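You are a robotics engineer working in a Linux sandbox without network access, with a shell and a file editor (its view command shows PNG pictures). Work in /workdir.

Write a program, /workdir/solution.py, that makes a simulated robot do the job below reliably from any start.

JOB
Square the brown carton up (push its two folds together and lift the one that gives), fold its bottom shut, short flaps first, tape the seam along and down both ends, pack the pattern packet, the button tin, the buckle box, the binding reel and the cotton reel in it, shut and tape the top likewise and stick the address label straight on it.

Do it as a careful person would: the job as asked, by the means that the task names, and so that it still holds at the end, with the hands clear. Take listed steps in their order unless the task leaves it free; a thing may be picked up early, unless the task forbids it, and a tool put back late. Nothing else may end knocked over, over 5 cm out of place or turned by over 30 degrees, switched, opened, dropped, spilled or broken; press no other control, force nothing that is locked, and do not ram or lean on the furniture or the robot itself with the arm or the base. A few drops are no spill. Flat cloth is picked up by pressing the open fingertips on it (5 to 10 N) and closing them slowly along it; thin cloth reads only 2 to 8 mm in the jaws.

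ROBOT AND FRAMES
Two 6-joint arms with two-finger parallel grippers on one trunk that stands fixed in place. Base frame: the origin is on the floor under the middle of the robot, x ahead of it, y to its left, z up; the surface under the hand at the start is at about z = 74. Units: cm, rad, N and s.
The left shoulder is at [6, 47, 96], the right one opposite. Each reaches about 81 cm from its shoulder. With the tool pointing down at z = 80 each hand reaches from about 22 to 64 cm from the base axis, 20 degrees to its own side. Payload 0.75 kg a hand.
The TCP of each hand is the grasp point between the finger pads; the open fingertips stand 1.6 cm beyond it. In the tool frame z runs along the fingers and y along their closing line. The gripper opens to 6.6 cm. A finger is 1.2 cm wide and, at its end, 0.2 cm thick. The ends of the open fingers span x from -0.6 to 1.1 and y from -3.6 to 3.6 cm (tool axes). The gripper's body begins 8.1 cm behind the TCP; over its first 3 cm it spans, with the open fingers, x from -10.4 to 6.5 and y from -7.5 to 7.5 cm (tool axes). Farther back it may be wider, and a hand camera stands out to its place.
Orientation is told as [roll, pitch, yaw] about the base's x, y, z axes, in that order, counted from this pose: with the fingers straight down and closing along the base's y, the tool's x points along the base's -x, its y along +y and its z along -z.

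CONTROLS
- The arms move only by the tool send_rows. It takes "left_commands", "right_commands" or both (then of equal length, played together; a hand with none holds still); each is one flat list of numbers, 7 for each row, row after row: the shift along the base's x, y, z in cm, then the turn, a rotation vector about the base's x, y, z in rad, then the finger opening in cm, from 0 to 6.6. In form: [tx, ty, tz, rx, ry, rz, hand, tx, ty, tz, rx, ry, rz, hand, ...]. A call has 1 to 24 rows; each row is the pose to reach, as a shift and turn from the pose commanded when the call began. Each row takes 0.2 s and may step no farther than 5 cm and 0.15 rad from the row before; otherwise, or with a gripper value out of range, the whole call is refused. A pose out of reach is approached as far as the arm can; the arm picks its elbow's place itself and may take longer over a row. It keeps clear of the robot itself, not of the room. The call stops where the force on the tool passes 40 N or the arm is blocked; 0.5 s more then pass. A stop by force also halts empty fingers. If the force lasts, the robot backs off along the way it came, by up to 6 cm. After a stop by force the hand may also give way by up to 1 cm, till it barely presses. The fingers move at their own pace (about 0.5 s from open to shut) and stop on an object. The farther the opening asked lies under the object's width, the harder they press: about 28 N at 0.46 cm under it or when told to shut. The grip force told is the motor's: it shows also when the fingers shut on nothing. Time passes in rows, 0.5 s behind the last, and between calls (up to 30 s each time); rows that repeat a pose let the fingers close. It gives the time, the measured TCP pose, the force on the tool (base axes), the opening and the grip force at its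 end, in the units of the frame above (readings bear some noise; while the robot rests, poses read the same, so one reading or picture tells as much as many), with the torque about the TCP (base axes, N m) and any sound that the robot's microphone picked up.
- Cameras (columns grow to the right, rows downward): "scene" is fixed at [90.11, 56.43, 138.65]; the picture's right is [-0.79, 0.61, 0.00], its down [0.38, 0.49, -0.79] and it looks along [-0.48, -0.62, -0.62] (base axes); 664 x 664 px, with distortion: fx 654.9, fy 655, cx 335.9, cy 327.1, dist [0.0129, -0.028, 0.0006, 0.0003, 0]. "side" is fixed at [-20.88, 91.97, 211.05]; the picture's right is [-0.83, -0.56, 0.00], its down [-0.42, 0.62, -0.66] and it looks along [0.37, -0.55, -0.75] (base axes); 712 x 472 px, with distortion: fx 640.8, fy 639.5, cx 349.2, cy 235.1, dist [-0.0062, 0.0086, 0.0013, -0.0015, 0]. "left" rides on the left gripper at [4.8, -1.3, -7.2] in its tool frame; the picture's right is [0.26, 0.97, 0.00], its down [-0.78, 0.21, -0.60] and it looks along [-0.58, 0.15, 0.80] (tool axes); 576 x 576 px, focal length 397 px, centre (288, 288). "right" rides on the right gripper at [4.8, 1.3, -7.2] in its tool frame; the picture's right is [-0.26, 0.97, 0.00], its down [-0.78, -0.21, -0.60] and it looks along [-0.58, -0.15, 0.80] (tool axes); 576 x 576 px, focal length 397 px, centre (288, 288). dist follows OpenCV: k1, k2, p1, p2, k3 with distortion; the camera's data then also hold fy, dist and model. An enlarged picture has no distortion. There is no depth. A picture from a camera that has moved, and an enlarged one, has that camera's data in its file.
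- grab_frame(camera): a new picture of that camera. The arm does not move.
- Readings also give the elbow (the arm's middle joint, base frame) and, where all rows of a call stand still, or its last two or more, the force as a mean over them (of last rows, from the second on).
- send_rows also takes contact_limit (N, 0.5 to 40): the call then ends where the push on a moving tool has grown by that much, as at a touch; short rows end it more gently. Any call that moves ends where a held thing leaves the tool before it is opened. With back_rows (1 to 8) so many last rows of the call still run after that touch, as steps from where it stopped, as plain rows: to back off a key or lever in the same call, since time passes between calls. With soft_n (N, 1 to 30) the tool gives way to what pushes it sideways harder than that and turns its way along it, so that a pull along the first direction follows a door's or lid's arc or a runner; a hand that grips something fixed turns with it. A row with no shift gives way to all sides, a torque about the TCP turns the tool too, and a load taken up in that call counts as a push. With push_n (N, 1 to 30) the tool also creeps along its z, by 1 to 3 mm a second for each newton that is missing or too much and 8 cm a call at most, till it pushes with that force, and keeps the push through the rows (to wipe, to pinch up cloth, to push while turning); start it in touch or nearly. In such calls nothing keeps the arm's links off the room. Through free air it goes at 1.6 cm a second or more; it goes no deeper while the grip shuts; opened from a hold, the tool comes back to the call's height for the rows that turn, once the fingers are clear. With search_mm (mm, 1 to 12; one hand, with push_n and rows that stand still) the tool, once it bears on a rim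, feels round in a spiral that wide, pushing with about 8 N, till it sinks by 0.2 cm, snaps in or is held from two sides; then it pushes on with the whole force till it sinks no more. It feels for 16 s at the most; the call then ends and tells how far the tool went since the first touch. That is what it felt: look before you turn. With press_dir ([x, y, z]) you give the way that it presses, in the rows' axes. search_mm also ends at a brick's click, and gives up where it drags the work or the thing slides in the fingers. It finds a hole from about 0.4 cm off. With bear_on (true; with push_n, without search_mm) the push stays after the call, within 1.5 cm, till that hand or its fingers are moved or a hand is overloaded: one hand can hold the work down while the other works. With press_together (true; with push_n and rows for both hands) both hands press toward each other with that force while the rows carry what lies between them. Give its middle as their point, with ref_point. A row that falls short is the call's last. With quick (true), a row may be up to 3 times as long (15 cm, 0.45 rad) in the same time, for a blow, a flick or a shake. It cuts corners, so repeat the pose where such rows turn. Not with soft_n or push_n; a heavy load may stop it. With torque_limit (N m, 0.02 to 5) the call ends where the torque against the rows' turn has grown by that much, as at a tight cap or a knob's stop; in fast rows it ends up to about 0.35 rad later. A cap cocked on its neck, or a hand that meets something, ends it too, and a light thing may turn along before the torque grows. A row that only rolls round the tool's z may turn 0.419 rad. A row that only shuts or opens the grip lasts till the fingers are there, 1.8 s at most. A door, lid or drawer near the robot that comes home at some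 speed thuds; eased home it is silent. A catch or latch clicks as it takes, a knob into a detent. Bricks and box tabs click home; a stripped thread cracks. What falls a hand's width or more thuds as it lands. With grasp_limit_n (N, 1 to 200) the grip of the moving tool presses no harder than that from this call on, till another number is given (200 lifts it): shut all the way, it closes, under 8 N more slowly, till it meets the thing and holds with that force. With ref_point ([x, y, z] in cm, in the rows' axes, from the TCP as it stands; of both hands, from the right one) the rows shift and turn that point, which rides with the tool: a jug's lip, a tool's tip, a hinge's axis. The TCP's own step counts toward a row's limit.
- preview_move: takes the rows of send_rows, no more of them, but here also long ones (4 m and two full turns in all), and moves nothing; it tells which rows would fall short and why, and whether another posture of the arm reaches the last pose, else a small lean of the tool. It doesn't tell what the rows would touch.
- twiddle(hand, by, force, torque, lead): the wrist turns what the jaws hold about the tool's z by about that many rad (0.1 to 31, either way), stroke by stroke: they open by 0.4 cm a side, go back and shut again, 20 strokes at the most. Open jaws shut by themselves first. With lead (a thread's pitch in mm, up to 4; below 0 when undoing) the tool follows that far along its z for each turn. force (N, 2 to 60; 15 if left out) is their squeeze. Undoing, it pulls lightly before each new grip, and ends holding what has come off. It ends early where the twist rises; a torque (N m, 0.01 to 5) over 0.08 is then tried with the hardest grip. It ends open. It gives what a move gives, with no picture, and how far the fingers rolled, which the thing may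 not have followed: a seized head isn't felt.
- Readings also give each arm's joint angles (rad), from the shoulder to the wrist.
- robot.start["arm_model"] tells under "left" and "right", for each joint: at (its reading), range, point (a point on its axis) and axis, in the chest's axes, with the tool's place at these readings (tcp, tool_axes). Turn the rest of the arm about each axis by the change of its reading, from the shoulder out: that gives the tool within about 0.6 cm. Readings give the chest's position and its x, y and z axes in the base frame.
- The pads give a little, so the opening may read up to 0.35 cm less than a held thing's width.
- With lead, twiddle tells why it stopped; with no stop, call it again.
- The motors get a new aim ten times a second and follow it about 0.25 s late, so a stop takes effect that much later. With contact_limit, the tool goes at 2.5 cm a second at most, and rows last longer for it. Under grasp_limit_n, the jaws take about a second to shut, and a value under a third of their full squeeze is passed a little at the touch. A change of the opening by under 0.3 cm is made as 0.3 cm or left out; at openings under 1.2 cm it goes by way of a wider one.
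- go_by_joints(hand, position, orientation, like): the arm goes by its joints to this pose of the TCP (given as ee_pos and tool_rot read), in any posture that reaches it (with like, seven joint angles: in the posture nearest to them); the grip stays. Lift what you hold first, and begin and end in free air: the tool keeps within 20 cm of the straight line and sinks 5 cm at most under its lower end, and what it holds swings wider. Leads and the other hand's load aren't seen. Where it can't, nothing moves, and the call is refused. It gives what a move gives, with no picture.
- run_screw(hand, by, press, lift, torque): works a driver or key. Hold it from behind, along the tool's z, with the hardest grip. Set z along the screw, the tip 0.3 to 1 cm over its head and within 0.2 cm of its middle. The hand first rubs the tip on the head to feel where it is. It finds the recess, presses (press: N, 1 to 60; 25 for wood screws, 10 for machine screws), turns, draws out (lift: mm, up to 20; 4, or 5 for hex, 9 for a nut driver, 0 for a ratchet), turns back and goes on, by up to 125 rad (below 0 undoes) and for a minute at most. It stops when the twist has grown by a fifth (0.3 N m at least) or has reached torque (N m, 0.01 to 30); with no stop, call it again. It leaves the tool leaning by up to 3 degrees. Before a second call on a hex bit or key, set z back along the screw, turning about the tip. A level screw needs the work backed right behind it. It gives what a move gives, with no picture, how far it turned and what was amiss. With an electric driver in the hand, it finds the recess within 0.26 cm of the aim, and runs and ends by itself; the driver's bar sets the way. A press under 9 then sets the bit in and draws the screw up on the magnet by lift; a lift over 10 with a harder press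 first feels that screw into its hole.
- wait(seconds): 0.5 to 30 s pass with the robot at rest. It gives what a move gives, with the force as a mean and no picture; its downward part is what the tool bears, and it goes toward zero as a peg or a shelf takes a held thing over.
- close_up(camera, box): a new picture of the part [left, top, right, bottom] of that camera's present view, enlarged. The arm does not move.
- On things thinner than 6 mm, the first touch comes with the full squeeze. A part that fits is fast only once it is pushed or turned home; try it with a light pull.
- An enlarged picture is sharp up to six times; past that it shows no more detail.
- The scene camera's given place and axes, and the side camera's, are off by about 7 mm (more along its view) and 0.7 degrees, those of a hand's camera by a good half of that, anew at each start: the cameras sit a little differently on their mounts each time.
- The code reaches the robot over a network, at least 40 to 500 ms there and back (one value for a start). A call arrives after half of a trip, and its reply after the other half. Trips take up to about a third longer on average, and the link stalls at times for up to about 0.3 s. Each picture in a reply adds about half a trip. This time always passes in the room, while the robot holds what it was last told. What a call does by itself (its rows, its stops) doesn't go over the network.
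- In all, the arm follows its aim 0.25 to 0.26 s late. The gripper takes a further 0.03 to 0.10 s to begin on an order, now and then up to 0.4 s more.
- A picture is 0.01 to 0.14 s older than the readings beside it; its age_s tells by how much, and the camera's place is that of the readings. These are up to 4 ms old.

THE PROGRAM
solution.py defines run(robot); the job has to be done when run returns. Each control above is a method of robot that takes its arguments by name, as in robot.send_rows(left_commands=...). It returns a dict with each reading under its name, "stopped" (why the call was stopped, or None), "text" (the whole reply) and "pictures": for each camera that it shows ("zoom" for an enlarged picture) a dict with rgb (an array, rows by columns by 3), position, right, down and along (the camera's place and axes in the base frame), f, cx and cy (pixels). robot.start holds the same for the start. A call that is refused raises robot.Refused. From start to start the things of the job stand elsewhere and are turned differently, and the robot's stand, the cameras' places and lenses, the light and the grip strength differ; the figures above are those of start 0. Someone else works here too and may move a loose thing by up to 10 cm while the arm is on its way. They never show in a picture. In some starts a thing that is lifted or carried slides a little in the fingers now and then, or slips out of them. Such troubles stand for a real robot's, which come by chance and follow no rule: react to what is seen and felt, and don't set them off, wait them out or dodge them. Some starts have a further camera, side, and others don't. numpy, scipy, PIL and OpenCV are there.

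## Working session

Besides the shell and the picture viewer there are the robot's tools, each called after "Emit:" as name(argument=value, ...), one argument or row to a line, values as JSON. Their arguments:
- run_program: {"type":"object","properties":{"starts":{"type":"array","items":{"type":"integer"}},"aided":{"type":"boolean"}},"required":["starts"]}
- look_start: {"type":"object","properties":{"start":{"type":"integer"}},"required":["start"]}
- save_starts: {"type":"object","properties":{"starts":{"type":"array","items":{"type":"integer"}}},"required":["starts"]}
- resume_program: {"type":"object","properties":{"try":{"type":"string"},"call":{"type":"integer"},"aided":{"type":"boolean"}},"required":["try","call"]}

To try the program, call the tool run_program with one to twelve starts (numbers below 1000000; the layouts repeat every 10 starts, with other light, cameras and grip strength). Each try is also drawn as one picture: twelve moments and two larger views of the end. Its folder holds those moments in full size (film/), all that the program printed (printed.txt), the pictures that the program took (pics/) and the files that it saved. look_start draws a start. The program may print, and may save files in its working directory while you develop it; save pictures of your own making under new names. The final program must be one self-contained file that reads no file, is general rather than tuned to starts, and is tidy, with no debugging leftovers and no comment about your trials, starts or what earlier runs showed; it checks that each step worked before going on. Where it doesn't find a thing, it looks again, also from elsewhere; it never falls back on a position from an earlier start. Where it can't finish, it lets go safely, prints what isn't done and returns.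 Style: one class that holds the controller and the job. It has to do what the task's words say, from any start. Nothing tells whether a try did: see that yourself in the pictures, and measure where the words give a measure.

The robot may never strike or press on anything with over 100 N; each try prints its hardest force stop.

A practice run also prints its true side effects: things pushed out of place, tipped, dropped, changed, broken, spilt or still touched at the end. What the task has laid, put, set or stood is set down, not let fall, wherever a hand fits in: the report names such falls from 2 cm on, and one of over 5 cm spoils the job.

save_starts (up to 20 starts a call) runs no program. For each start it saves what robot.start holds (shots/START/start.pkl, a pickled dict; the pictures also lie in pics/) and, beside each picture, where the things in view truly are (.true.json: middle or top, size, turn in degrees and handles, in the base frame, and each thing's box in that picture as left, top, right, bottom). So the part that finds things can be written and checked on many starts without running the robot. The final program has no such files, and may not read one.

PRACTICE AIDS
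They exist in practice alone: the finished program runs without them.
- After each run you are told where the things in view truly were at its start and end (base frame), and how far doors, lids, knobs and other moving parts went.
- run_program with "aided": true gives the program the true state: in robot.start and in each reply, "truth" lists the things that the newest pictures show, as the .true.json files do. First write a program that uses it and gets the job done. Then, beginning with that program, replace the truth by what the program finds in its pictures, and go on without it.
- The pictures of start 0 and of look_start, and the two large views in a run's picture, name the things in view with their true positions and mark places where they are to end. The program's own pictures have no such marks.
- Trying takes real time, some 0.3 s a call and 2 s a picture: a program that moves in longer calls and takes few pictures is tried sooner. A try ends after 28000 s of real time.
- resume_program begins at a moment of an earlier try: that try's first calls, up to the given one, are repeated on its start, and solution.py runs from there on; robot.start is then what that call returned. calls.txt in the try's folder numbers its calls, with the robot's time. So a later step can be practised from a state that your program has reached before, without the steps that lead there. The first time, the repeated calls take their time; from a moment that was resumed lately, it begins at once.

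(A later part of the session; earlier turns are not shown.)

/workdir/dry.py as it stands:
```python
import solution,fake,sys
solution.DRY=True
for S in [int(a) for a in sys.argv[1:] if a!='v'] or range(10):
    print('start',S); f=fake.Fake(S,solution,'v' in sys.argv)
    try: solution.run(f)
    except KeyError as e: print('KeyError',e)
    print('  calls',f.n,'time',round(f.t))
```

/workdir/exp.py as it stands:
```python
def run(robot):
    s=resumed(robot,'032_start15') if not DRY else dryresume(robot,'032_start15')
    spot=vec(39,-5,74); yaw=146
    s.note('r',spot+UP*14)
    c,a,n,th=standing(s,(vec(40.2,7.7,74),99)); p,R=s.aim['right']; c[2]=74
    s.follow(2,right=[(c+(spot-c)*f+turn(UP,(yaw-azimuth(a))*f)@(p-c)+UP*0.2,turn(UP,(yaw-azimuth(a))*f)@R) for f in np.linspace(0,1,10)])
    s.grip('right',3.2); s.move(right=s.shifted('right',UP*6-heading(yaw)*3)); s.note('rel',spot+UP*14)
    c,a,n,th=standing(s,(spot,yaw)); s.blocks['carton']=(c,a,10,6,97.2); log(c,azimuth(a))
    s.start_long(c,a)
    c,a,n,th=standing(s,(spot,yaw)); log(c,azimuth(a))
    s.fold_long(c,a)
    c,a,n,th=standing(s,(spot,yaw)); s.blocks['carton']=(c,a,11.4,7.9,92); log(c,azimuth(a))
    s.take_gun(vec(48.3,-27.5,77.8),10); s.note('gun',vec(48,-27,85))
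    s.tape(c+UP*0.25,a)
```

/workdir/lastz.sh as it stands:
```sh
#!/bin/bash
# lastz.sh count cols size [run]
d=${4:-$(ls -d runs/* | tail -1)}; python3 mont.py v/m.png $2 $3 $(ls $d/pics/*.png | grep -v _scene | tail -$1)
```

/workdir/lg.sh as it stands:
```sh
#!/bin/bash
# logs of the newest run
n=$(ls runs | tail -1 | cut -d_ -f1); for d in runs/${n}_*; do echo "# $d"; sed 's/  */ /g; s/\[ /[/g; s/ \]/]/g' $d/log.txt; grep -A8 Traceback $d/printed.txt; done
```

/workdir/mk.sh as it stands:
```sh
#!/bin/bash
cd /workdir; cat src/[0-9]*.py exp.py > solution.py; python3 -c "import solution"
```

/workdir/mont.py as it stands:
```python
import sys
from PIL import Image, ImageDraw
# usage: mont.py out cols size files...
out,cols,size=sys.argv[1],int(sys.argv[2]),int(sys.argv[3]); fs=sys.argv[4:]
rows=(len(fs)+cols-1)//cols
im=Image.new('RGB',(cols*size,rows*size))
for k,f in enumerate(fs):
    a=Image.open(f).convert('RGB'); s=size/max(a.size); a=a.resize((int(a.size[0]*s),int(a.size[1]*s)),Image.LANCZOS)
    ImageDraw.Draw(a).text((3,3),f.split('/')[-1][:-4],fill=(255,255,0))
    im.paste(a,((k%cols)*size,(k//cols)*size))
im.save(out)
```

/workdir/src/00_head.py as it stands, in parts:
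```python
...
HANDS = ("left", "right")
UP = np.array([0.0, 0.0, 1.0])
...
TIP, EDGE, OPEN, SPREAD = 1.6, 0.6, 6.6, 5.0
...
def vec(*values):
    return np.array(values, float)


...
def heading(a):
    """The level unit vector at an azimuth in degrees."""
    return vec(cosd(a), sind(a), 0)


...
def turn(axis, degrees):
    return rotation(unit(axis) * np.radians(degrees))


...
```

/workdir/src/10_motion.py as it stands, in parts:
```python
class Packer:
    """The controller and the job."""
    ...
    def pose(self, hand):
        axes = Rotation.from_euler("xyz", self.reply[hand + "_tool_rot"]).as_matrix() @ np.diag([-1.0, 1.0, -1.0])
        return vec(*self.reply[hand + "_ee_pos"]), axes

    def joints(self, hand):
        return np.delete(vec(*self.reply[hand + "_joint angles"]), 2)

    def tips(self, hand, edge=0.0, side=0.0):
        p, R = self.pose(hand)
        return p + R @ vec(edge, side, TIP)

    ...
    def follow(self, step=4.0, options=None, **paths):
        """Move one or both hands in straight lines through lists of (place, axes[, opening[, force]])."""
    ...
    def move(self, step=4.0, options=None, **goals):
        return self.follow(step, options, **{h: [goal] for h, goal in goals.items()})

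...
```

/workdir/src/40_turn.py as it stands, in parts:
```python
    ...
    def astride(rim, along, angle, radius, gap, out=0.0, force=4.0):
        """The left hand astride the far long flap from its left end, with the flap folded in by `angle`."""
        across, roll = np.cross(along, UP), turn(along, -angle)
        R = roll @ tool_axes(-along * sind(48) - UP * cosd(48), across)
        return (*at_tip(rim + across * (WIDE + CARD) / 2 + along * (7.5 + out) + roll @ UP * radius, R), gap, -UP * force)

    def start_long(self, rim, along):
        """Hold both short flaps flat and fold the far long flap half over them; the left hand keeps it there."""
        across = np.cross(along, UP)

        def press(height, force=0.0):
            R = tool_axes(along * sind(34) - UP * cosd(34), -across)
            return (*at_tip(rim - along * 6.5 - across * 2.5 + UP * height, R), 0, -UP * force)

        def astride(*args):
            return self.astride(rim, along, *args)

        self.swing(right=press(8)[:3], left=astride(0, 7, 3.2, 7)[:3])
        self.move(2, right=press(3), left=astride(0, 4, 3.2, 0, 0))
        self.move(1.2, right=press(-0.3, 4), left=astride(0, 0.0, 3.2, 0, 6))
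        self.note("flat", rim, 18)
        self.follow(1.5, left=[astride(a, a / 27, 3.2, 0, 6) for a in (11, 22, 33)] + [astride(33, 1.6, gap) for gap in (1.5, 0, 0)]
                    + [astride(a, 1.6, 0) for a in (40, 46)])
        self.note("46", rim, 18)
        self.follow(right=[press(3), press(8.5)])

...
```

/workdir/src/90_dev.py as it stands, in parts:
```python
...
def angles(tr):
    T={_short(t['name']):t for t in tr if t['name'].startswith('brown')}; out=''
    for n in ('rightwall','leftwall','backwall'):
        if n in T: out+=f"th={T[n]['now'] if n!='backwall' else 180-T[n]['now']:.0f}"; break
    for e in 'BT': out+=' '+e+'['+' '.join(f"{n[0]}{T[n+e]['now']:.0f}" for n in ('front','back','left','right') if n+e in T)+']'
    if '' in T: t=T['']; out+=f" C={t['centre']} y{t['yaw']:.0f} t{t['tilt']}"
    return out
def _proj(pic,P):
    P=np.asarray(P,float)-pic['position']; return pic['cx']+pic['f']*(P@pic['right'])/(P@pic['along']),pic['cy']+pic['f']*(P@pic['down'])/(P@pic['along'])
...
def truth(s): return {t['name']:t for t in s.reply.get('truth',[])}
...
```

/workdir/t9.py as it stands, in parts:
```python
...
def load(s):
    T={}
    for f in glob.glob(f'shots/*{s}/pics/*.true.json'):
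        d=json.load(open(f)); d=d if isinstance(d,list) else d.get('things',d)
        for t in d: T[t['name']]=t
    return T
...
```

Emit:
resume_program(
  try="032_start15",
  call=54,
  aided=true,
)

```text
start 15: the program ran to its end; ended at 184 s after 66 calls; force stops 0; side effects: tape gun is still touched; picture: runs/044_start15/film.png
truly, at the start (base frame, cm): brown carton middle [37.2, 15.5, 74.2], turned -90.0 degrees; pattern packet middle [43.7, 44.4, 75.9], turned 98.0 degrees; brown carton inside top [32.7, 15.5, 81.8], turned -90.0 degrees; button tin middle [53.2, 40.4, 76.1], turned 94.0 degrees; buckle box middle [52.6, 49.4, 76.0], turned 86.0 degrees; binding reel middle [61.7, 41.0, 76.0], turned 94.0 degrees; cotton reel middle [61.2, 50.0, 77.4], turned 94.0 degrees; address label middle [51.3, -39.7, 82.4], turned -91.0 degrees; brown carton back wall middle [37.1, 0.5, 75.1], turned to 178.0 degrees (shut 90.0, open 0.0); brown carton back bottom flap middle [28.2, 0.5, 75.1], turned to 0.0 degrees (shut 90.0, open 0.0); brown carton back top flap middle [46.0, 0.4, 75.1], turned to 0.0 degrees (shut 90.0, open 0.0); brown carton front bottom flap middle [28.3, 15.5, 74.2], turned to 0.0 degrees (shut 90.0, open 0.0); brown carton left wall middle [37.2, 19.0, 74.8], turned to 2.0 degrees (shut 90.0, open 0.0); brown carton front top flap middle [46.1, 15.4, 74.2], turned to 0.0 degrees (shut 90.0, open 0.0); brown carton left bottom flap middle [28.7, 19.0, 74.8], turned to 0.0 degrees (shut 90.0, open 0.0); brown carton left top flap middle [45.7, 18.9, 74.8], turned to 0.0 degrees (shut 90.0, open 0.0)
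truly, at the end (base frame, cm): brown carton middle [28.8, -3.1, 86.6], turned 3.0 degrees; pattern packet middle [43.7, 44.4, 75.9], turned 98.0 degrees; brown carton inside top [28.4, 4.5, 91.1], turned 3.0 degrees; button tin middle [53.2, 40.4, 76.1], turned 94.0 degrees; buckle box middle [52.6, 49.4, 76.0], turned 86.0 degrees; binding reel middle [61.7, 41.0, 76.0], turned 94.0 degrees; cotton reel middle [61.2, 50.0, 77.4], turned 94.0 degrees; address label middle [51.3, -39.7, 82.4], turned -91.0 degrees; brown carton right bottom flap middle [36.2, 5.1, 92.2], turned to 77.2 degrees (shut 90.0, open 0.0); brown carton right wall middle [40.0, 5.1, 86.6], turned to 87.1 degrees (shut 90.0, open 0.0); red tape gun middle [33.4, 2.0, 109.1], turned -15.0 degrees; brown carton back bottom flap middle [28.8, 12.3, 95.5], turned to -1.4 degrees (shut 90.0, open 0.0); brown carton front bottom flap middle [28.8, -3.2, 95.5], turned to -1.4 degrees (shut 90.0, open 0.0); brown carton back wall middle [28.8, 12.2, 86.6], turned to 92.9 degrees (shut 90.0, open 0.0); brown carton right top flap middle [40.0, 5.1, 78.2], turned to 0.0 degrees (shut 90.0, open 0.0); brown carton left bottom flap middle [21.3, 4.0, 92.3], turned to 75.0 degrees (shut 90.0, open 0.0)
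truly, parts that move: brown carton back wall turns from 90 (shut) to 0 (open) degrees: 178 at the start, 90.2 to 178 on the way, 92.9 at the end; brown carton back bottom flap turns from 90 (shut) to 0 (open) degrees: 0 at the start, -7.2 to 0 on the way, -1.4 at the end; brown carton back top flap turns from 90 (shut) to 0 (open) degrees: 0 at the start, 0 to 0.7 on the way, 0.7 at the end; brown carton front bottom flap turns from 90 (shut) to 0 (open) degrees: 0 at the start, -4.1 to 1.5 on the way, -1.4 at the end; brown carton left wall turns from 90 (shut) to 0 (open) degrees: 2 at the start, 2 to 87.8 on the way, 87.1 at the end; brown carton front top flap turns from 90 (shut) to 0 (open) degrees: 0 at the start, 0 to 10.3 on the way, 0.9 at the end; brown carton left bottom flap turns from 90 (shut) to 0 (open) degrees: 0 at the start, 0 to 126.8 on the way, 75 at the end; brown carton left top flap turns from 90 (shut) to 0 (open) degrees: 0 at the start, 0 to 0 on the way, 0 at the end
```

```bash
cd /workdir && ./lg.sh | cut -c1-200; ./lastz.sh 20 5 330
```

```text
# runs/044_start15
r t82 l[36. 18.7 103.7] e[-0.1 -0.1 -0.1] F[0 -1 -4] r[32.9 5. 96.3] e[0.3 -0.1 -0.2] F[2 0 4] th=88 B[f1 b-1 l79 r66] T[f3] C=[32.6, 6.5, 86.6] y-81 t90 
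rel t88 l[36.1 18.7 103.9] e[0. -0.1 0.1] F[1 -2 -4] r[38. -14.1 102.6] e[0.1 -0.3 -0.1] F[-9 -5 -4] th=87 B[f0 b-1 l68 r66] T[f1] C=[33.8, -11.5, 86.6] y-33 t90 
[38.3 -5.3 91.7] 146.52
flat t94 l[35.4 6. 92.8] e[0. 0. 0.] F[-1 0 10] r[43.2 -11.5 92.5] e[0. -0.1 -0.2] F[4 3 5] th=87 B[f-0 b-2 l94 r94] T[r-0] C=[34.5, -11.2, 86.6] y-38 t90 
46 t97 l[34.1 4.7 92.9] e[-0.1 0.3 -0.6] F[-2 8 1] r[43.1 -11.5 92.4] e[0. -0.1 -0.3] F[2 2 4] th=88 B[f-0 b-2 l68 r95] T[r-0] C=[34.5, -11.2, 86.6] y-38 t90 
[39.4 -5.4 91.7] 140.96
near90 t107 l[34.1 4.5 93.] e[-0.1 0.2 -0.6] F[0 4 1] r[39.3 -10.4 92.3] e[-0.3 -0.4 -1.3] F[1 1 4] th=88 B[f2 b-1 l68 r66] T[f1] C=[38.7, -8.4, 86.6] y-31 t90 
off t110 l[30.1 8. 96.9] e[0. -0. -0.1] F[2 -7 -2] r[39.2 -10.4 92.2] e[-0.3 -0.4 -1.4] F[1 1 3] th=88 B[f1 b-1 l68 r66] T[f1] C=[38.7, -8.4, 86.6] y-30 t90 
far90 t116 l[35.8 0.1 92.2] e[-0.5 0. -1.1] F[0 0 9] r[39.2 -10.4 92.1] e[-0.4 -0.4 -1.5] F[-1 0 2] th=88 B[f1 b-1 l99 r66] T[f1] C=[38.5, -8.2, 86.6] y-31 t90 
held t119 l[34.9 -1.4 91.] e[0.1 0.4 -2.4] F[0 1 5] r[34.5 -16.2 99.4] e[0. 0. -0.1] F[4 6 1] th=87 B[f-0 b-1 l116 r66] T[f3 l0] C=[38.9, -7.7, 86.6] y-18 t85 
[41.6 -0.5 91.7] 161.92
gun t130 l[34.8 -1.3 90.7] e[0. 0.5 -2.6] F[1 0 4] r[43.5 -30.3 91.9] e[-0. -0.2 0.1] F[1 0 -7] th=87 B[f-0 b-1 l119 r66] T[l0] C=[38.8, -7.6, 86.6] y-19 t85 
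 roller [-10.1 -4.3 -0.6] miss [0. 0. 0.] F [19. 8. 3.] th=87 B[f-1 b-1 l114 r66] T[f2] C=[37.8, -5.9, 86.6] y-1 t88
 roller [-8.9 -0.9 -5.8] miss [1.2 0. 0.] F [17. 7. -2.] th=87 B[f-1 l126 r66] T[f10 l0] C=[37.4, -6.7, 86.6] y2 t90
 roller [-8.5 -1.3 -5.1] miss [2. -0. 0.] F [5. -2. -9.] th=87 B[f-1 l126 r66] T[f10 l0] C=[37.3, -6.7, 86.6] y2 t90
 roller [-8.2 -0.8 -2.8] miss [2. -0. -1.2] F [17. 11. 2.] th=87 B[f-2 l127 r66] T[f10 l0] C=[37.2, -6.8, 86.7] y2 t90
 roller [-7.8 -1.2 -3.2] miss [2. -0. -2.4] F [20. 10. 0.] th=87 B[f-2 l126 r66] T[f10 l0] C=[37.2, -6.8, 86.7] y2 t90
 roller [-0.9 -0.6 -4.9] miss [2. -0. -3.6] F [12. 11. 0.] th=87 B[f-1 l110 r62] T[f1 r0] C=[28.9, -7.1, 86.6] y-6 t90
 roller [0.5 -1.3 -5.] miss [2. -0. -4.8] F [20. 12. -2.] th=88 B[f-4 b-5 l75 r70] T[r0] C=[28.6, -3.2, 87.0] y2 t91
 !! stopped in row 6 (right hand): the arm was blocked; the commanded pose is now the measured
 roller [-0.8 -2. -5.1] miss [2. -0. -4.8] F [3. 2. -4.] th=90 B[f-3 b-7 l75 r72] T[r0] C=[28.7, -3.5, 87.1] y0 t91
 !! stopped in row 13 (right hand): the arm was blocked; the commanded pose is now the measure
 roller [-2. -3.1 -3.] miss [2. 0. -4.8] F [2. 0. -2.] th=89 B[f-3 b-7 l75 r76] T[r0] C=[28.3, -3.8, 87.9] y-2 t93
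 !! stopped in row 13 (right hand): the arm was blocked; the commanded pose is now the measure
 roller [-3.4 -3.3 -3.3] miss [2. 0. -4.8] F [2. 4. -2.] th=89 B[f-1 b-7 l75 r74] T[r0] C=[28.4, -3.8, 87.7] y-2 t92
 !! stopped in row 12 (right hand): the arm was blocked; the commanded pose is now the measure
 roller [-1.5 -2.4 -4.] miss [2. 0. -4.8] F [4. -2. -1.] th=88 B[f-0 b-3 l75 r72] T[r0] C=[28.3, -3.7, 87.7] y-1 t93
 !! stopped in row 9 (right hand): the arm was blocked; the commanded pose is now the measured
 roller [1.5 -0.7 -5.1] miss [2. 0. -4.8] F [3. -3. -1.] th=87 B[f-4 b-2 l75 r67] T[r0] C=[28.5, -2.9, 86.9] y3 t90
 !! stopped in row 11 (right hand): the arm was blocked; the commanded pose is now the measure
 roller [1.4 -0.9 -5.2] miss [2. 0. -4.8] F [3. 3. 0.] th=87 B[f-3 b-2 l75 r68] T[r0] C=[28.5, -3.0, 86.9] y3 t90
 roller [7.7 -0.6 3.4] miss [2. 0. -4.8] F [1. -14. -12.] th=87 B[f-1 b-1 l75 r77] T[r0] C=[28.8, -3.1, 86.6] y3 t90
```

View /workdir/v/m.png

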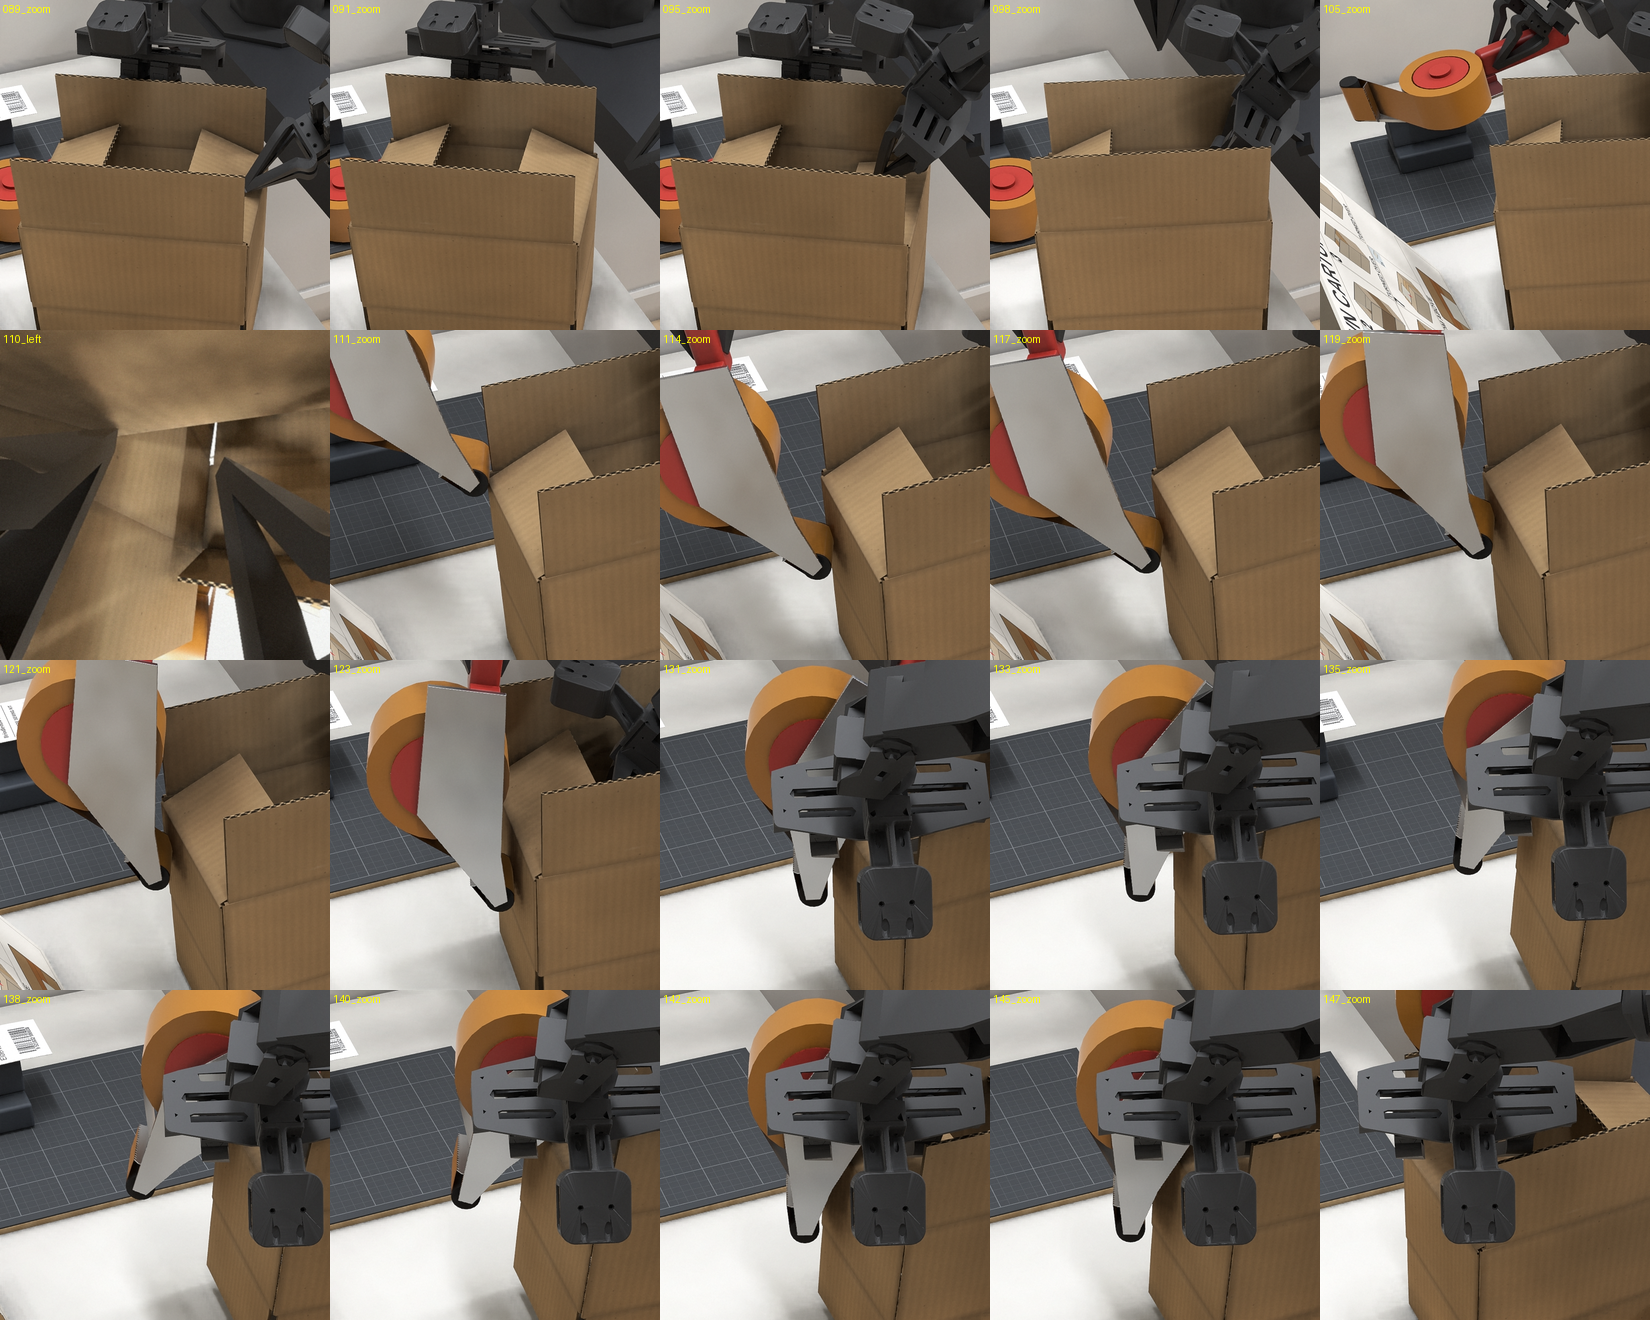

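```bash
cd /workdir && ls runs/044_start15/pics | head -12; python3 mont.py v/m.png 3 520 $(ls runs/044_start15/pics/*zoom.png | sed -n 2,4p)
```

```text
069_zoom.json
069_zoom.png
070_scene.json
070_scene.png
071_zoom.json
071_zoom.png
076_zoom.json
076_zoom.png
081_zoom.json
081_zoom.png
083_zoom.json
083_zoom.png
```

View /workdir/v/m.png

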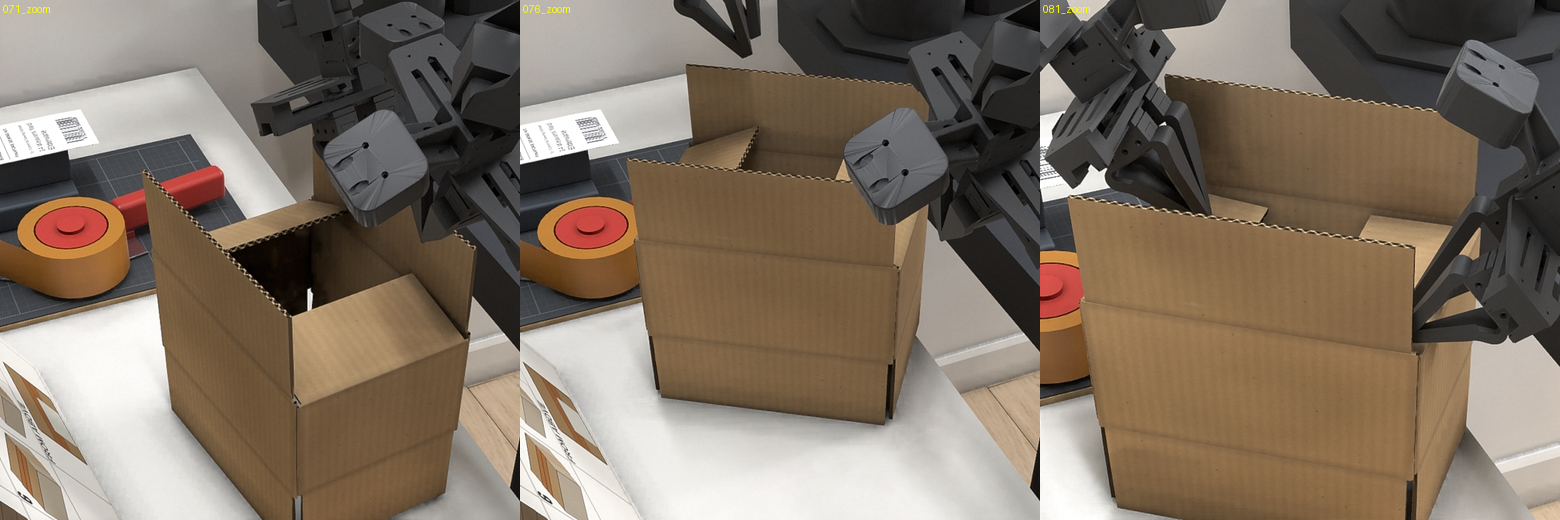

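```bash
cd /workdir && cat > t17.py <<'E'
import pickle,json,sys; from solution import *; from solution import _proj
d='runs/044_start15/'; R=pickle.load(open(d+'rec.pkl','rb'))
im=cv2.imread(d+'pics/081_zoom.png'); J=json.load(open(d+'pics/081_zoom.json')); print({k:v for k,v in J.items()},im.shape)
for r,rows,pl,kw,st in R[:8]:
    s=Packer.__new__(Packer); s.reply=r
    print(round(r['time'],1),list(rows),s.tips('left'),s.tips('right'),r['left_finger_gap'],np.round(s.joints('left'),2).tolist(),angles(r.get('truth',[])))
E
python3 t17.py; cat runs/044_start15/calls.txt | sed -n 50,66p | cut -c1-100
```

```text
{'position': [70.22, 76.34, 149.56], 'right': [-0.9176, 0.3975, 0.0], 'down': [0.2996, 0.6916, -0.6572], 'along': [-0.2612, -0.6031, -0.7537], 'f': 1934.5, 'cx': 393.3, 'cy': 867.6, 'age_s': 0.09} (664, 664, 3)
86.0 ['right'] [ 36.1  18.  102.4] [ 34.9 -12.   95. ] 0.0 [0.57, -0.03, 1.76, 0.43, 1.13, 0.64] th=87 B[f0 b-1 l68 r66] T[f1] C=[33.9, -11.4, 87.0] y-33 t90
87.0 ['right'] [ 36.1  18.  102.5] [ 34.9 -12.   95.1] 0.0 [0.57, -0.03, 1.76, 0.43, 1.13, 0.64] th=87 B[f0 b-1 l68 r66] T[f1] C=[33.8, -11.5, 86.6] y-33 t90
88.0 ['right'] [ 36.1  18.  102.5] [ 37.5 -13.8 101.1] 0.0 [0.57, -0.03, 1.76, 0.43, 1.13, 0.64] th=87 B[f0 b-1 l68 r66] T[f1] C=[33.8, -11.5, 86.6] y-33 t90
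90.8 ['right', 'left'] [30.3  9.1 98.6] [ 42.3 -11.   99.8] 3.2 [1.21, -0.06, 2.09, -0.91, 0.58, 1.27] th=87 B[f0 b-1 l68 r66] T[l0] C=[33.8, -11.5, 86.6] y-33 t90
92.2 ['right', 'left'] [36.2  5.3 95.7] [ 42.3 -11.   94.4] 3.2 [1.1, 0.16, 1.92, -0.93, 0.47, 1.23] th=87 B[f0 b-1 l68 r66] T[r-0] C=[34.5, -11.2, 86.6] y-38 t90
93.7 ['right', 'left'] [36.3  5.3 91.8] [ 42.4 -11.   91.2] 3.2 [1.09, 0.23, 1.97, -1.16, 0.4, 1.48] th=87 B[f-0 b-2 l92 r94] T[r-0] C=[34.5, -11.2, 86.6] y-38 t90
97.4 ['left'] [35.5  4.6 92.2] [ 42.4 -11.   91.1] 0.0 [1.33, 0.48, 1.7, -1.27, 1.1, 1.09] th=88 B[f-0 b-2 l68 r95] T[r-0] C=[34.5, -11.2, 86.6] y-38 t90
99.0 ['right'] [35.6  4.6 92.2] [ 42.4 -11.  100.1] 0.0 [1.33, 0.48, 1.7, -1.27, 1.11, 1.09] th=88 B[f-0 b-2 l68 r66] T[l0] C=[34.4, -11.2, 86.6] y-38 t90
50 77.5 s close_up
51 79.4 s send_rows
52 79.5 s close_up
53 82.2 s send_rows
54 82.3 s close_up
55 82.5 s grab_frame
56 82.7 s close_up
57 86.0 s send_rows
58 87.0 s send_rows
59 88.0 s send_rows
60 88.1 s close_up
61 90.8 s send_rows
62 92.2 s send_rows
63 93.7 s send_rows
64 93.8 s close_up
65 97.4 s send_rows
66 97.5 s close_up
```

```bash
cd /workdir && cat > t17.py <<'E'
import pickle,json,sys; from solution import *; from solution import _proj
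d='runs/044_start15/'; R=pickle.load(open(d+'rec.pkl','rb')); out=[]
for name,k in (('081',5),('083',6)):
    im=cv2.imread(d+f'pics/{name}_zoom.png'); J={k:np.array(v) for k,v in json.load(open(d+f'pics/{name}_zoom.json')).items()}
    s=Packer.__new__(Packer); s.reply=R[k][0]; T=truth(s)
    def pt(P,c): u,v=_proj(J,P); cv2.circle(im,(int(u),int(v)),2,c,-1)
    for n,t in T.items():
        if 'wall' in n and 'pivot' in t:
            for z in (-5.05,5.05): pt(vec(*t['pivot'][:2],86.6+z),(0,255,0))
    t=T['brown carton']; C=vec(*t['centre']); a=heading(t['yaw']+180); n=np.cross(a,UP); b=turn(UP,0)@n
    for e in (-11,11):
        for z in (-5.05,5.05,12.6): pt(C+a*e+UP*z,(255,255,0)); pt(C+a*e+UP*z+n*15.35,(255,0,0))
    for h in HANDS:
        p,Rr=s.pose(h); g=s.reply[h+'_finger_gap']/2
        for sd in (-1,1):
            for z in (1.6,0,-2): pt(p+Rr@vec(0,sd*g,z),(0,0,255))
    out.append(im)
cv2.imwrite('v/m.png',np.hstack(out))
E
python3 t17.py
```

```text
(no output)
```

View /workdir/v/m.png

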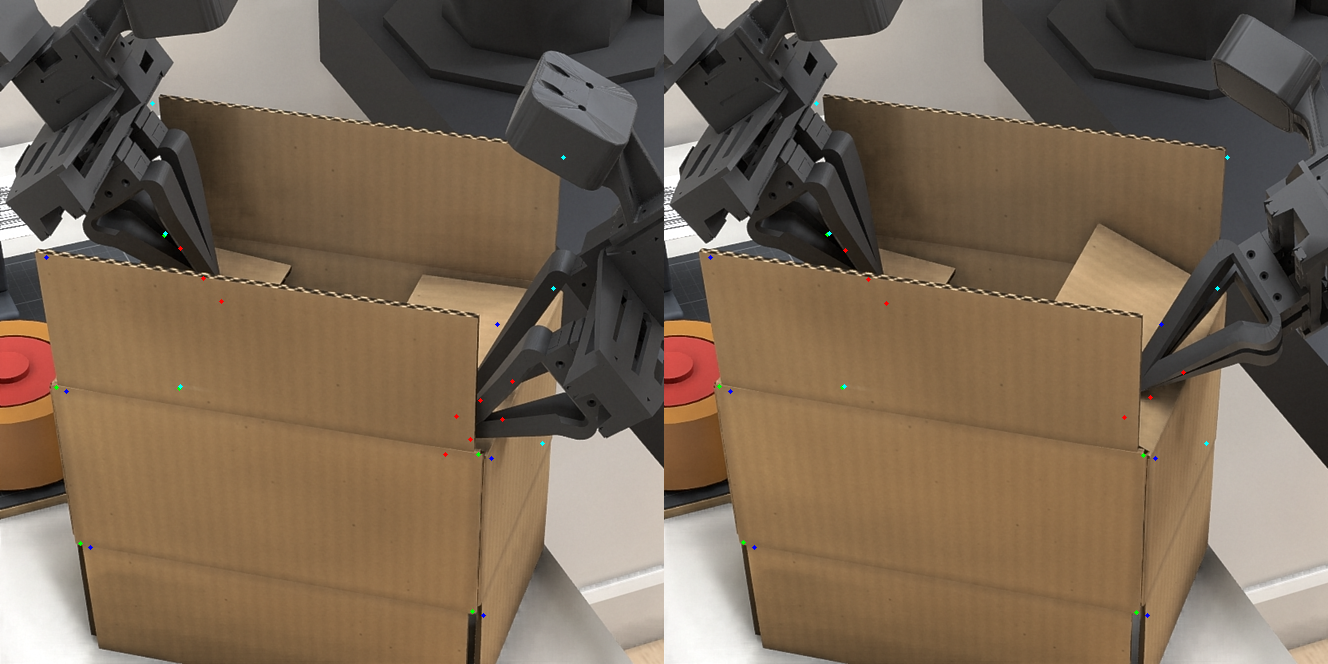

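```bash
cd /workdir && python3 - <<'E'
p='src/40_turn.py'; s=open(p).read()
s=s.replace("""left=astride(0, 7, 3.2, 7)[:3])
        self.move(2, right=press(3), left=astride(0, 4, 3.2, 0, 0))
        self.move(1.2, right=press(-0.3, 4), left=astride(0, 0.0, 3.2, 0, 6))""","""left=astride(0, 7, OPEN, 7)[:3])
        self.move(2, right=press(4), left=astride(0, 4, OPEN, 0, 0))
        self.follow(1.2, right=[press(4), press(3), press(-0.3, 4)], left=[astride(0, 4, 3.2, 0, 0), astride(0, 3, 3.2, 0, 0), astride(0, 0, 3.2, 0, 6)])""")
open(p,'w').write(s)
E
cat >> src/90_dev.py <<'E'
def flaps(s,end='bottom'): return {n.split()[2]:t['now'] for n,t in truth(s).items() if end+' flap' in n}
E
sed -i 's/^    s.start_long(c,a)/    s.start_long(c,a); assert DRY or flaps(s)["back"]>25/; s/^    s.fold_long(c,a)/    s.fold_long(c,a); assert DRY or min(flaps(s).values())>80/' exp.py; ./mk.sh && python3 dry.py 15
```

```text
start 15
  call 4 start_long:459  r: w59.6 room0.24 q4 1.77 jump0.07 q=[0.56, 0.81, 0.55, 0.59, 1.96, -1.81]
  call 8 start_long:466  r: w59.8 room0.22 q4 1.74 jump0.15 q=[0.56, 0.82, 0.52, 0.6, 1.98, -1.8]
  call 16 take_gun:506  r: w41.4 room0.74 q4 0.27 jump0.11 q=[0.55, 0.09, 2.37, -1.83, 0.27, -1.04]
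  call 21 take_gun:511  r: w29.8 room0.53 q4 0.27 jump0.20 q=[0.55, -0.05, 2.31, -1.3, 0.28, -1.58]
  calls 42 time 101
```

Emit:
resume_program(
  try="032_start15",
  call=54,
  aided=true,
)

```text
start 15: the program crashed; ended at 119 s after 24 calls; force stops 2, the hardest at 44 N; side effects: kit carton left top is still touched; kit carton back bottom is still touched; picture: runs/045_start15/film.png
truly, at the start (base frame, cm): brown carton middle [37.2, 15.5, 74.2], turned -90.0 degrees; pattern packet middle [43.7, 44.4, 75.9], turned 98.0 degrees; brown carton inside top [32.7, 15.5, 81.8], turned -90.0 degrees; button tin middle [53.2, 40.4, 76.1], turned 94.0 degrees; buckle box middle [52.6, 49.4, 76.0], turned 86.0 degrees; binding reel middle [61.7, 41.0, 76.0], turned 94.0 degrees; cotton reel middle [61.2, 50.0, 77.4], turned 94.0 degrees; address label middle [51.3, -39.7, 82.4], turned -91.0 degrees; brown carton back wall middle [37.1, 0.5, 75.1], turned to 178.0 degrees (shut 90.0, open 0.0); brown carton back bottom flap middle [28.2, 0.5, 75.1], turned to 0.0 degrees (shut 90.0, open 0.0); brown carton back top flap middle [46.0, 0.4, 75.1], turned to 0.0 degrees (shut 90.0, open 0.0); brown carton front bottom flap middle [28.3, 15.5, 74.2], turned to 0.0 degrees (shut 90.0, open 0.0); brown carton left wall middle [37.2, 19.0, 74.8], turned to 2.0 degrees (shut 90.0, open 0.0); brown carton front top flap middle [46.1, 15.4, 74.2], turned to 0.0 degrees (shut 90.0, open 0.0); brown carton left bottom flap middle [28.7, 19.0, 74.8], turned to 0.0 degrees (shut 90.0, open 0.0); brown carton left top flap middle [45.7, 18.9, 74.8], turned to 0.0 degrees (shut 90.0, open 0.0)
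truly, at the end (base frame, cm): brown carton middle [31.6, -13.1, 86.6], turned -17.0 degrees; pattern packet middle [43.7, 44.4, 75.9], turned 98.0 degrees; brown carton inside top [33.8, -5.8, 91.1], turned -17.0 degrees; button tin middle [53.2, 40.4, 76.1], turned 94.0 degrees; buckle box middle [52.6, 49.4, 76.0], turned 86.0 degrees; binding reel middle [61.7, 41.0, 76.0], turned 94.0 degrees; cotton reel middle [61.2, 50.0, 77.4], turned 94.0 degrees; address label middle [51.3, -39.7, 82.4], turned -91.0 degrees; brown carton back bottom flap middle [36.1, 1.3, 95.5], turned to 3.8 degrees (shut 90.0, open 0.0); brown carton right bottom flap middle [41.3, -8.0, 92.8], turned to 66.1 degrees (shut 90.0, open 0.0); brown carton front bottom flap middle [31.6, -13.0, 95.5], turned to 1.3 degrees (shut 90.0, open 0.0); brown carton back wall middle [36.2, 1.5, 86.6], turned to 90.9 degrees (shut 90.0, open 0.0); brown carton left bottom flap middle [26.5, -3.6, 92.8], turned to 67.6 degrees (shut 90.0, open 0.0); brown carton right wall middle [44.6, -9.0, 86.6], turned to 89.1 degrees (shut 90.0, open 0.0); brown carton left wall middle [23.2, -2.6, 86.6], turned to 89.1 degrees (shut 90.0, open 0.0); brown carton back top flap middle [36.4, 2.0, 77.7], turned to -8.4 degrees (shut 90.0, open 0.0)
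truly, parts that move: brown carton back wall turns from 90 (shut) to 0 (open) degrees: 178 at the start, 89.6 to 178 on the way, 90.9 at the end; brown carton back bottom flap turns from 90 (shut) to 0 (open) degrees: 0 at the start, -1.4 to 39.9 on the way, 3.8 at the end; brown carton back top flap turns from 90 (shut) to 0 (open) degrees: 0 at the start, -8.4 to 0.4 on the way, -8.4 at the end; brown carton front bottom flap turns from 90 (shut) to 0 (open) degrees: 0 at the start, -0.2 to 9 on the way, 1.3 at the end; brown carton left wall turns from 90 (shut) to 0 (open) degrees: 2 at the start, 2 to 89.1 on the way, 89.1 at the end; brown carton front top flap turns from 90 (shut) to 0 (open) degrees: 0 at the start, -2.6 to 3.1 on the way, 0.4 at the end; brown carton left bottom flap turns from 90 (shut) to 0 (open) degrees: 0 at the start, 0 to 99.3 on the way, 67.6 at the end; brown carton left top flap turns from 90 (shut) to 0 (open) degrees: 0 at the start, 0 to 0 on the way, 0 at the end
Traceback (most recent call last):
  File "solution.py", line 663, in run
    s.fold_long(c,a); assert DRY or min(flaps(s).values())>80
                             ^^^^^^^^^^^^^^^^^^^^^^^^^^^^^^^^
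AssertionError
```

```bash
cd /workdir && ./lg.sh | cut -c1-200; ./lastz.sh 20 5 330
```

```text
# runs/045_start15
r t82 l[36. 18.7 103.7] e[-0.1 -0.1 -0.1] F[0 -1 -4] r[32.9 5. 96.3] e[0.3 -0.1 -0.2] F[2 0 4] th=88 B[f1 b-1 l79 r66] T[f3] C=[32.6, 6.5, 86.6] y-81 t90 
rel t88 l[36.1 18.7 103.9] e[0. -0.1 0.1] F[1 -2 -4] r[38. -14.1 102.6] e[0.1 -0.3 -0.1] F[-9 -5 -4] th=87 B[f0 b-1 l68 r66] T[f1] C=[33.8, -11.5, 86.6] y-33 t90 
[38.3 -5.3 91.7] 146.52
flat t94 l[35.4 6.1 92.5] e[0.1 0.2 -0.3] F[1 -1 6] r[43. -11.5 92.5] e[-0.1 -0. -0.2] F[2 3 5] th=88 B[f-0 b-1 l99 r94] T[r-0] C=[33.8, -11.6, 86.6] y-33 t90 
46 t98 l[34.5 4.8 93.] e[0.2 0.5 -0.5] F[-1 7 1] r[43.3 -11.7 92.4] e[0.1 -0.3 -0.4] F[1 0 4] th=88 B[f-0 b36 l85 r99] T[r-0] C=[34.4, -12.9, 86.6] y-28 t88 
[38.1 -6.4 91.7] 151.47
near90 t106 l[36. 6.3 93.] e[1.8 2. -0.6] F[1 9 2] r[39.6 -12.2 93.] e[0.5 -1.3 -0.5] F[-1 -8 14] th=88 B[f9 b40 l86 r88] T[f-3] C=[39.0, -11.1, 86.6] y-18 t88 
off t110 l[26.6 5.2 96.9] e[0. 0. -0.] F[1 -8 -2] r[38.8 -11.3 92.2] e[-0.3 -0.4 -1.4] F[1 0 2] th=89 B[f1 b19 l78 r85] T[f0 r-0] C=[34.8, -9.4, 86.6] y1 t90 
 !! stopped in row 10 (left hand): the force on the tool passed its limit at 40 N (the reading
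far90 t115 l[40.5 3.7 100.] e[-0. -0. 0.] F[2 -3 4] r[40.3 -13.5 92.] e[1.2 -2.6 -1.5] F[0 0 1] th=90 B[f5 b10 l77 r71] T[f0 r-0] C=[31.7, -9.0, 87.6] y-21 t90 stopped in row 10 (left hand): the force
 !! stopped in row 11 (left hand): the force on the tool passed its limit at 44 N (the reading
held t119 l[39.2 1.5 99.5] e[0.1 0. 0.1] F[0 1 2] r[38.9 -22.6 99.7] e[3.6 -4.7 0.2] F[6 5 1] th=89 B[f1 b4 l68 r66] T[b-8] C=[31.6, -13.1, 86.6] y-17 t90 
Traceback (most recent call last):
  File "solution.py", line 663, in run
    s.fold_long(c,a); assert DRY or min(flaps(s).values())>80
                             ^^^^^^^^^^^^^^^^^^^^^^^^^^^^^^^^
AssertionError
```

View /workdir/v/m.png

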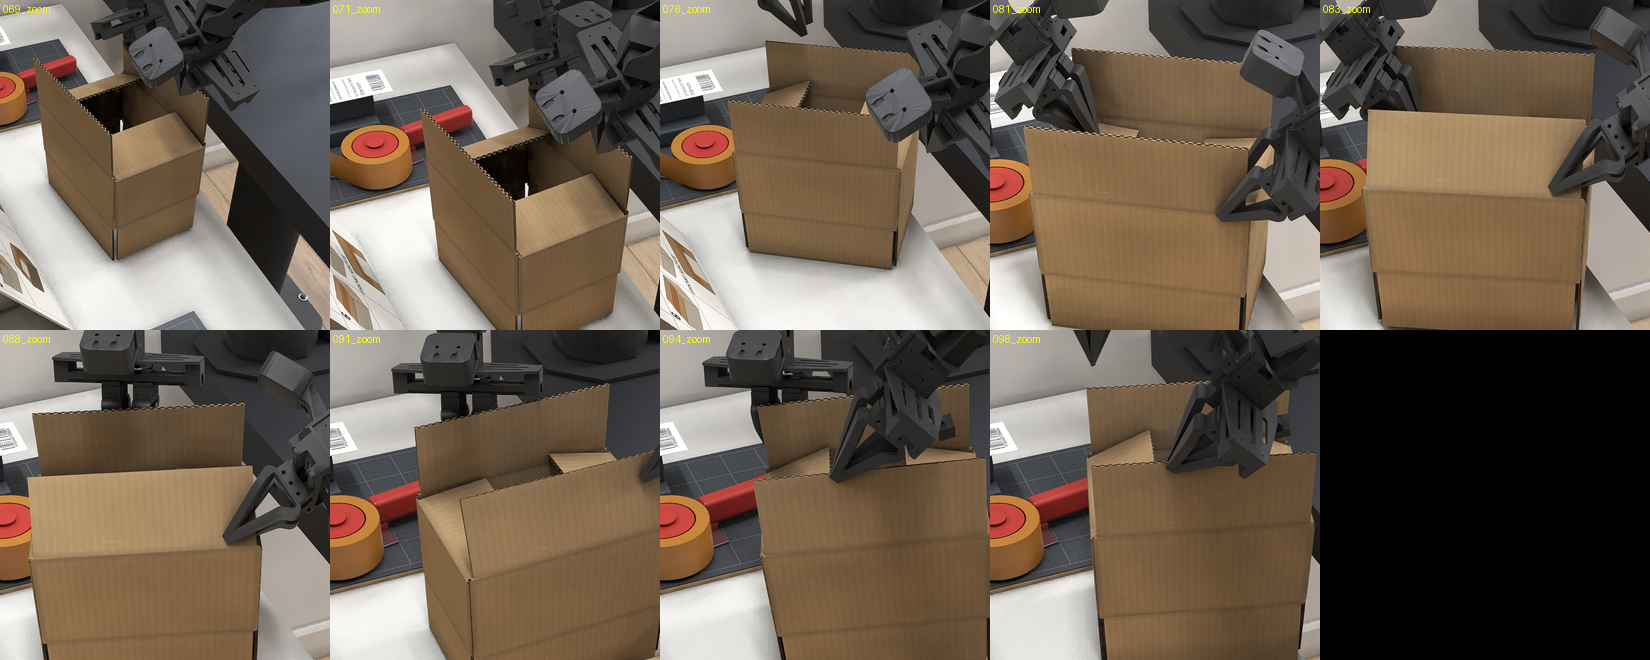

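```bash
cd /workdir && cat > t17.py <<'E'
import pickle,json,sys; from solution import *
R=pickle.load(open(f'runs/{sys.argv[1]}/rec.pkl','rb'))
for r,rows,pl,kw,st in R[int(sys.argv[2]):int(sys.argv[3])]:
    s=Packer.__new__(Packer); s.reply=r
    print(round(r['time'],1),[h[0]+str(len(v)) for h,v in rows.items()],s.tips('left'),s.tips('right'),vec(*r['right_wrist_force']),r['left_finger_gap'],angles(r.get('truth',[])))
E
python3 t17.py 045_start15 5 13; ls runs/045_start15/film; python3 mont.py v/m.png 4 400 $(ls runs/045_start15/film/* | sed -n 5,8p)
```

```text
94.0 ['r5', 'l5'] [36.4  5.5 91.4] [ 42.3 -11.   91.2] [2.5 2.6 5. ] 3.2 th=88 B[f-0 b-1 l99 r94] T[r-0] C=[33.8, -11.6, 86.6] y-33 t90
97.5 ['l11'] [35.9  4.8 92.3] [ 42.5 -11.2  91. ] [1.2 0.2 3.7] 0.39 th=88 B[f-0 b36 l85 r99] T[r-0] C=[34.4, -12.9, 86.6] y-28 t88
99.0 ['r4'] [35.8  4.6 92.4] [ 42.5 -11.1 100.1] [-13.2  -7.3  -3.8] 0.35 th=88 B[f-0 b37 l85 r87] T[l0] C=[34.3, -13.1, 86.6] y-29 t87
102.1 ['r12'] [35.7  4.6 92.4] [ 35.6 -17.5 100.6] [6.8 4.2 0.7] 0.35 th=89 B[f-0 b37 l85 r87] T[b0 l0] C=[34.3, -13.2, 86.6] y-29 t87
106.5 ['r19'] [37.4  6.4 92.2] [ 39.8 -11.8  91.5] [-1.4 -8.  13.8] 0.43 th=88 B[f9 b40 l86 r88] T[f-3] C=[39.0, -11.1, 86.6] y-18 t88
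109.8 ['l10'] [27.9  5.  96. ] [ 39.1 -10.9  90.7] [ 1.1 -0.5  2.1] 1.95 th=89 B[f1 b19 l78 r85] T[f0 r-0] C=[34.8, -9.4, 86.6] y1 t90
112.2 ['l8'] [38.7  4.8 98.3] [ 39.1 -10.9  90.6] [-0.3 -1.6  2.8] 2.03 th=90 B[f3 b10 l76 r71] T[f1 r-0] C=[30.8, -7.4, 86.6] y-20 t90
114.8 ['l14'] [41.5  3.4 98.8] [ 40.6 -13.1  90.5] [-0.4  0.5  0.6] 0.31 th=90 B[f5 b10 l77 r71] T[f0 r-0] C=[31.7, -9.1, 87.6] y-21 t90
00_82s.png
01_82s.png
02_82s.png
03_88s.png
04_94s.png
05_94s.png
06_102s.png
07_102s.png
08_110s.png
09_118s.png
10_118s.png
11_119s.png
```

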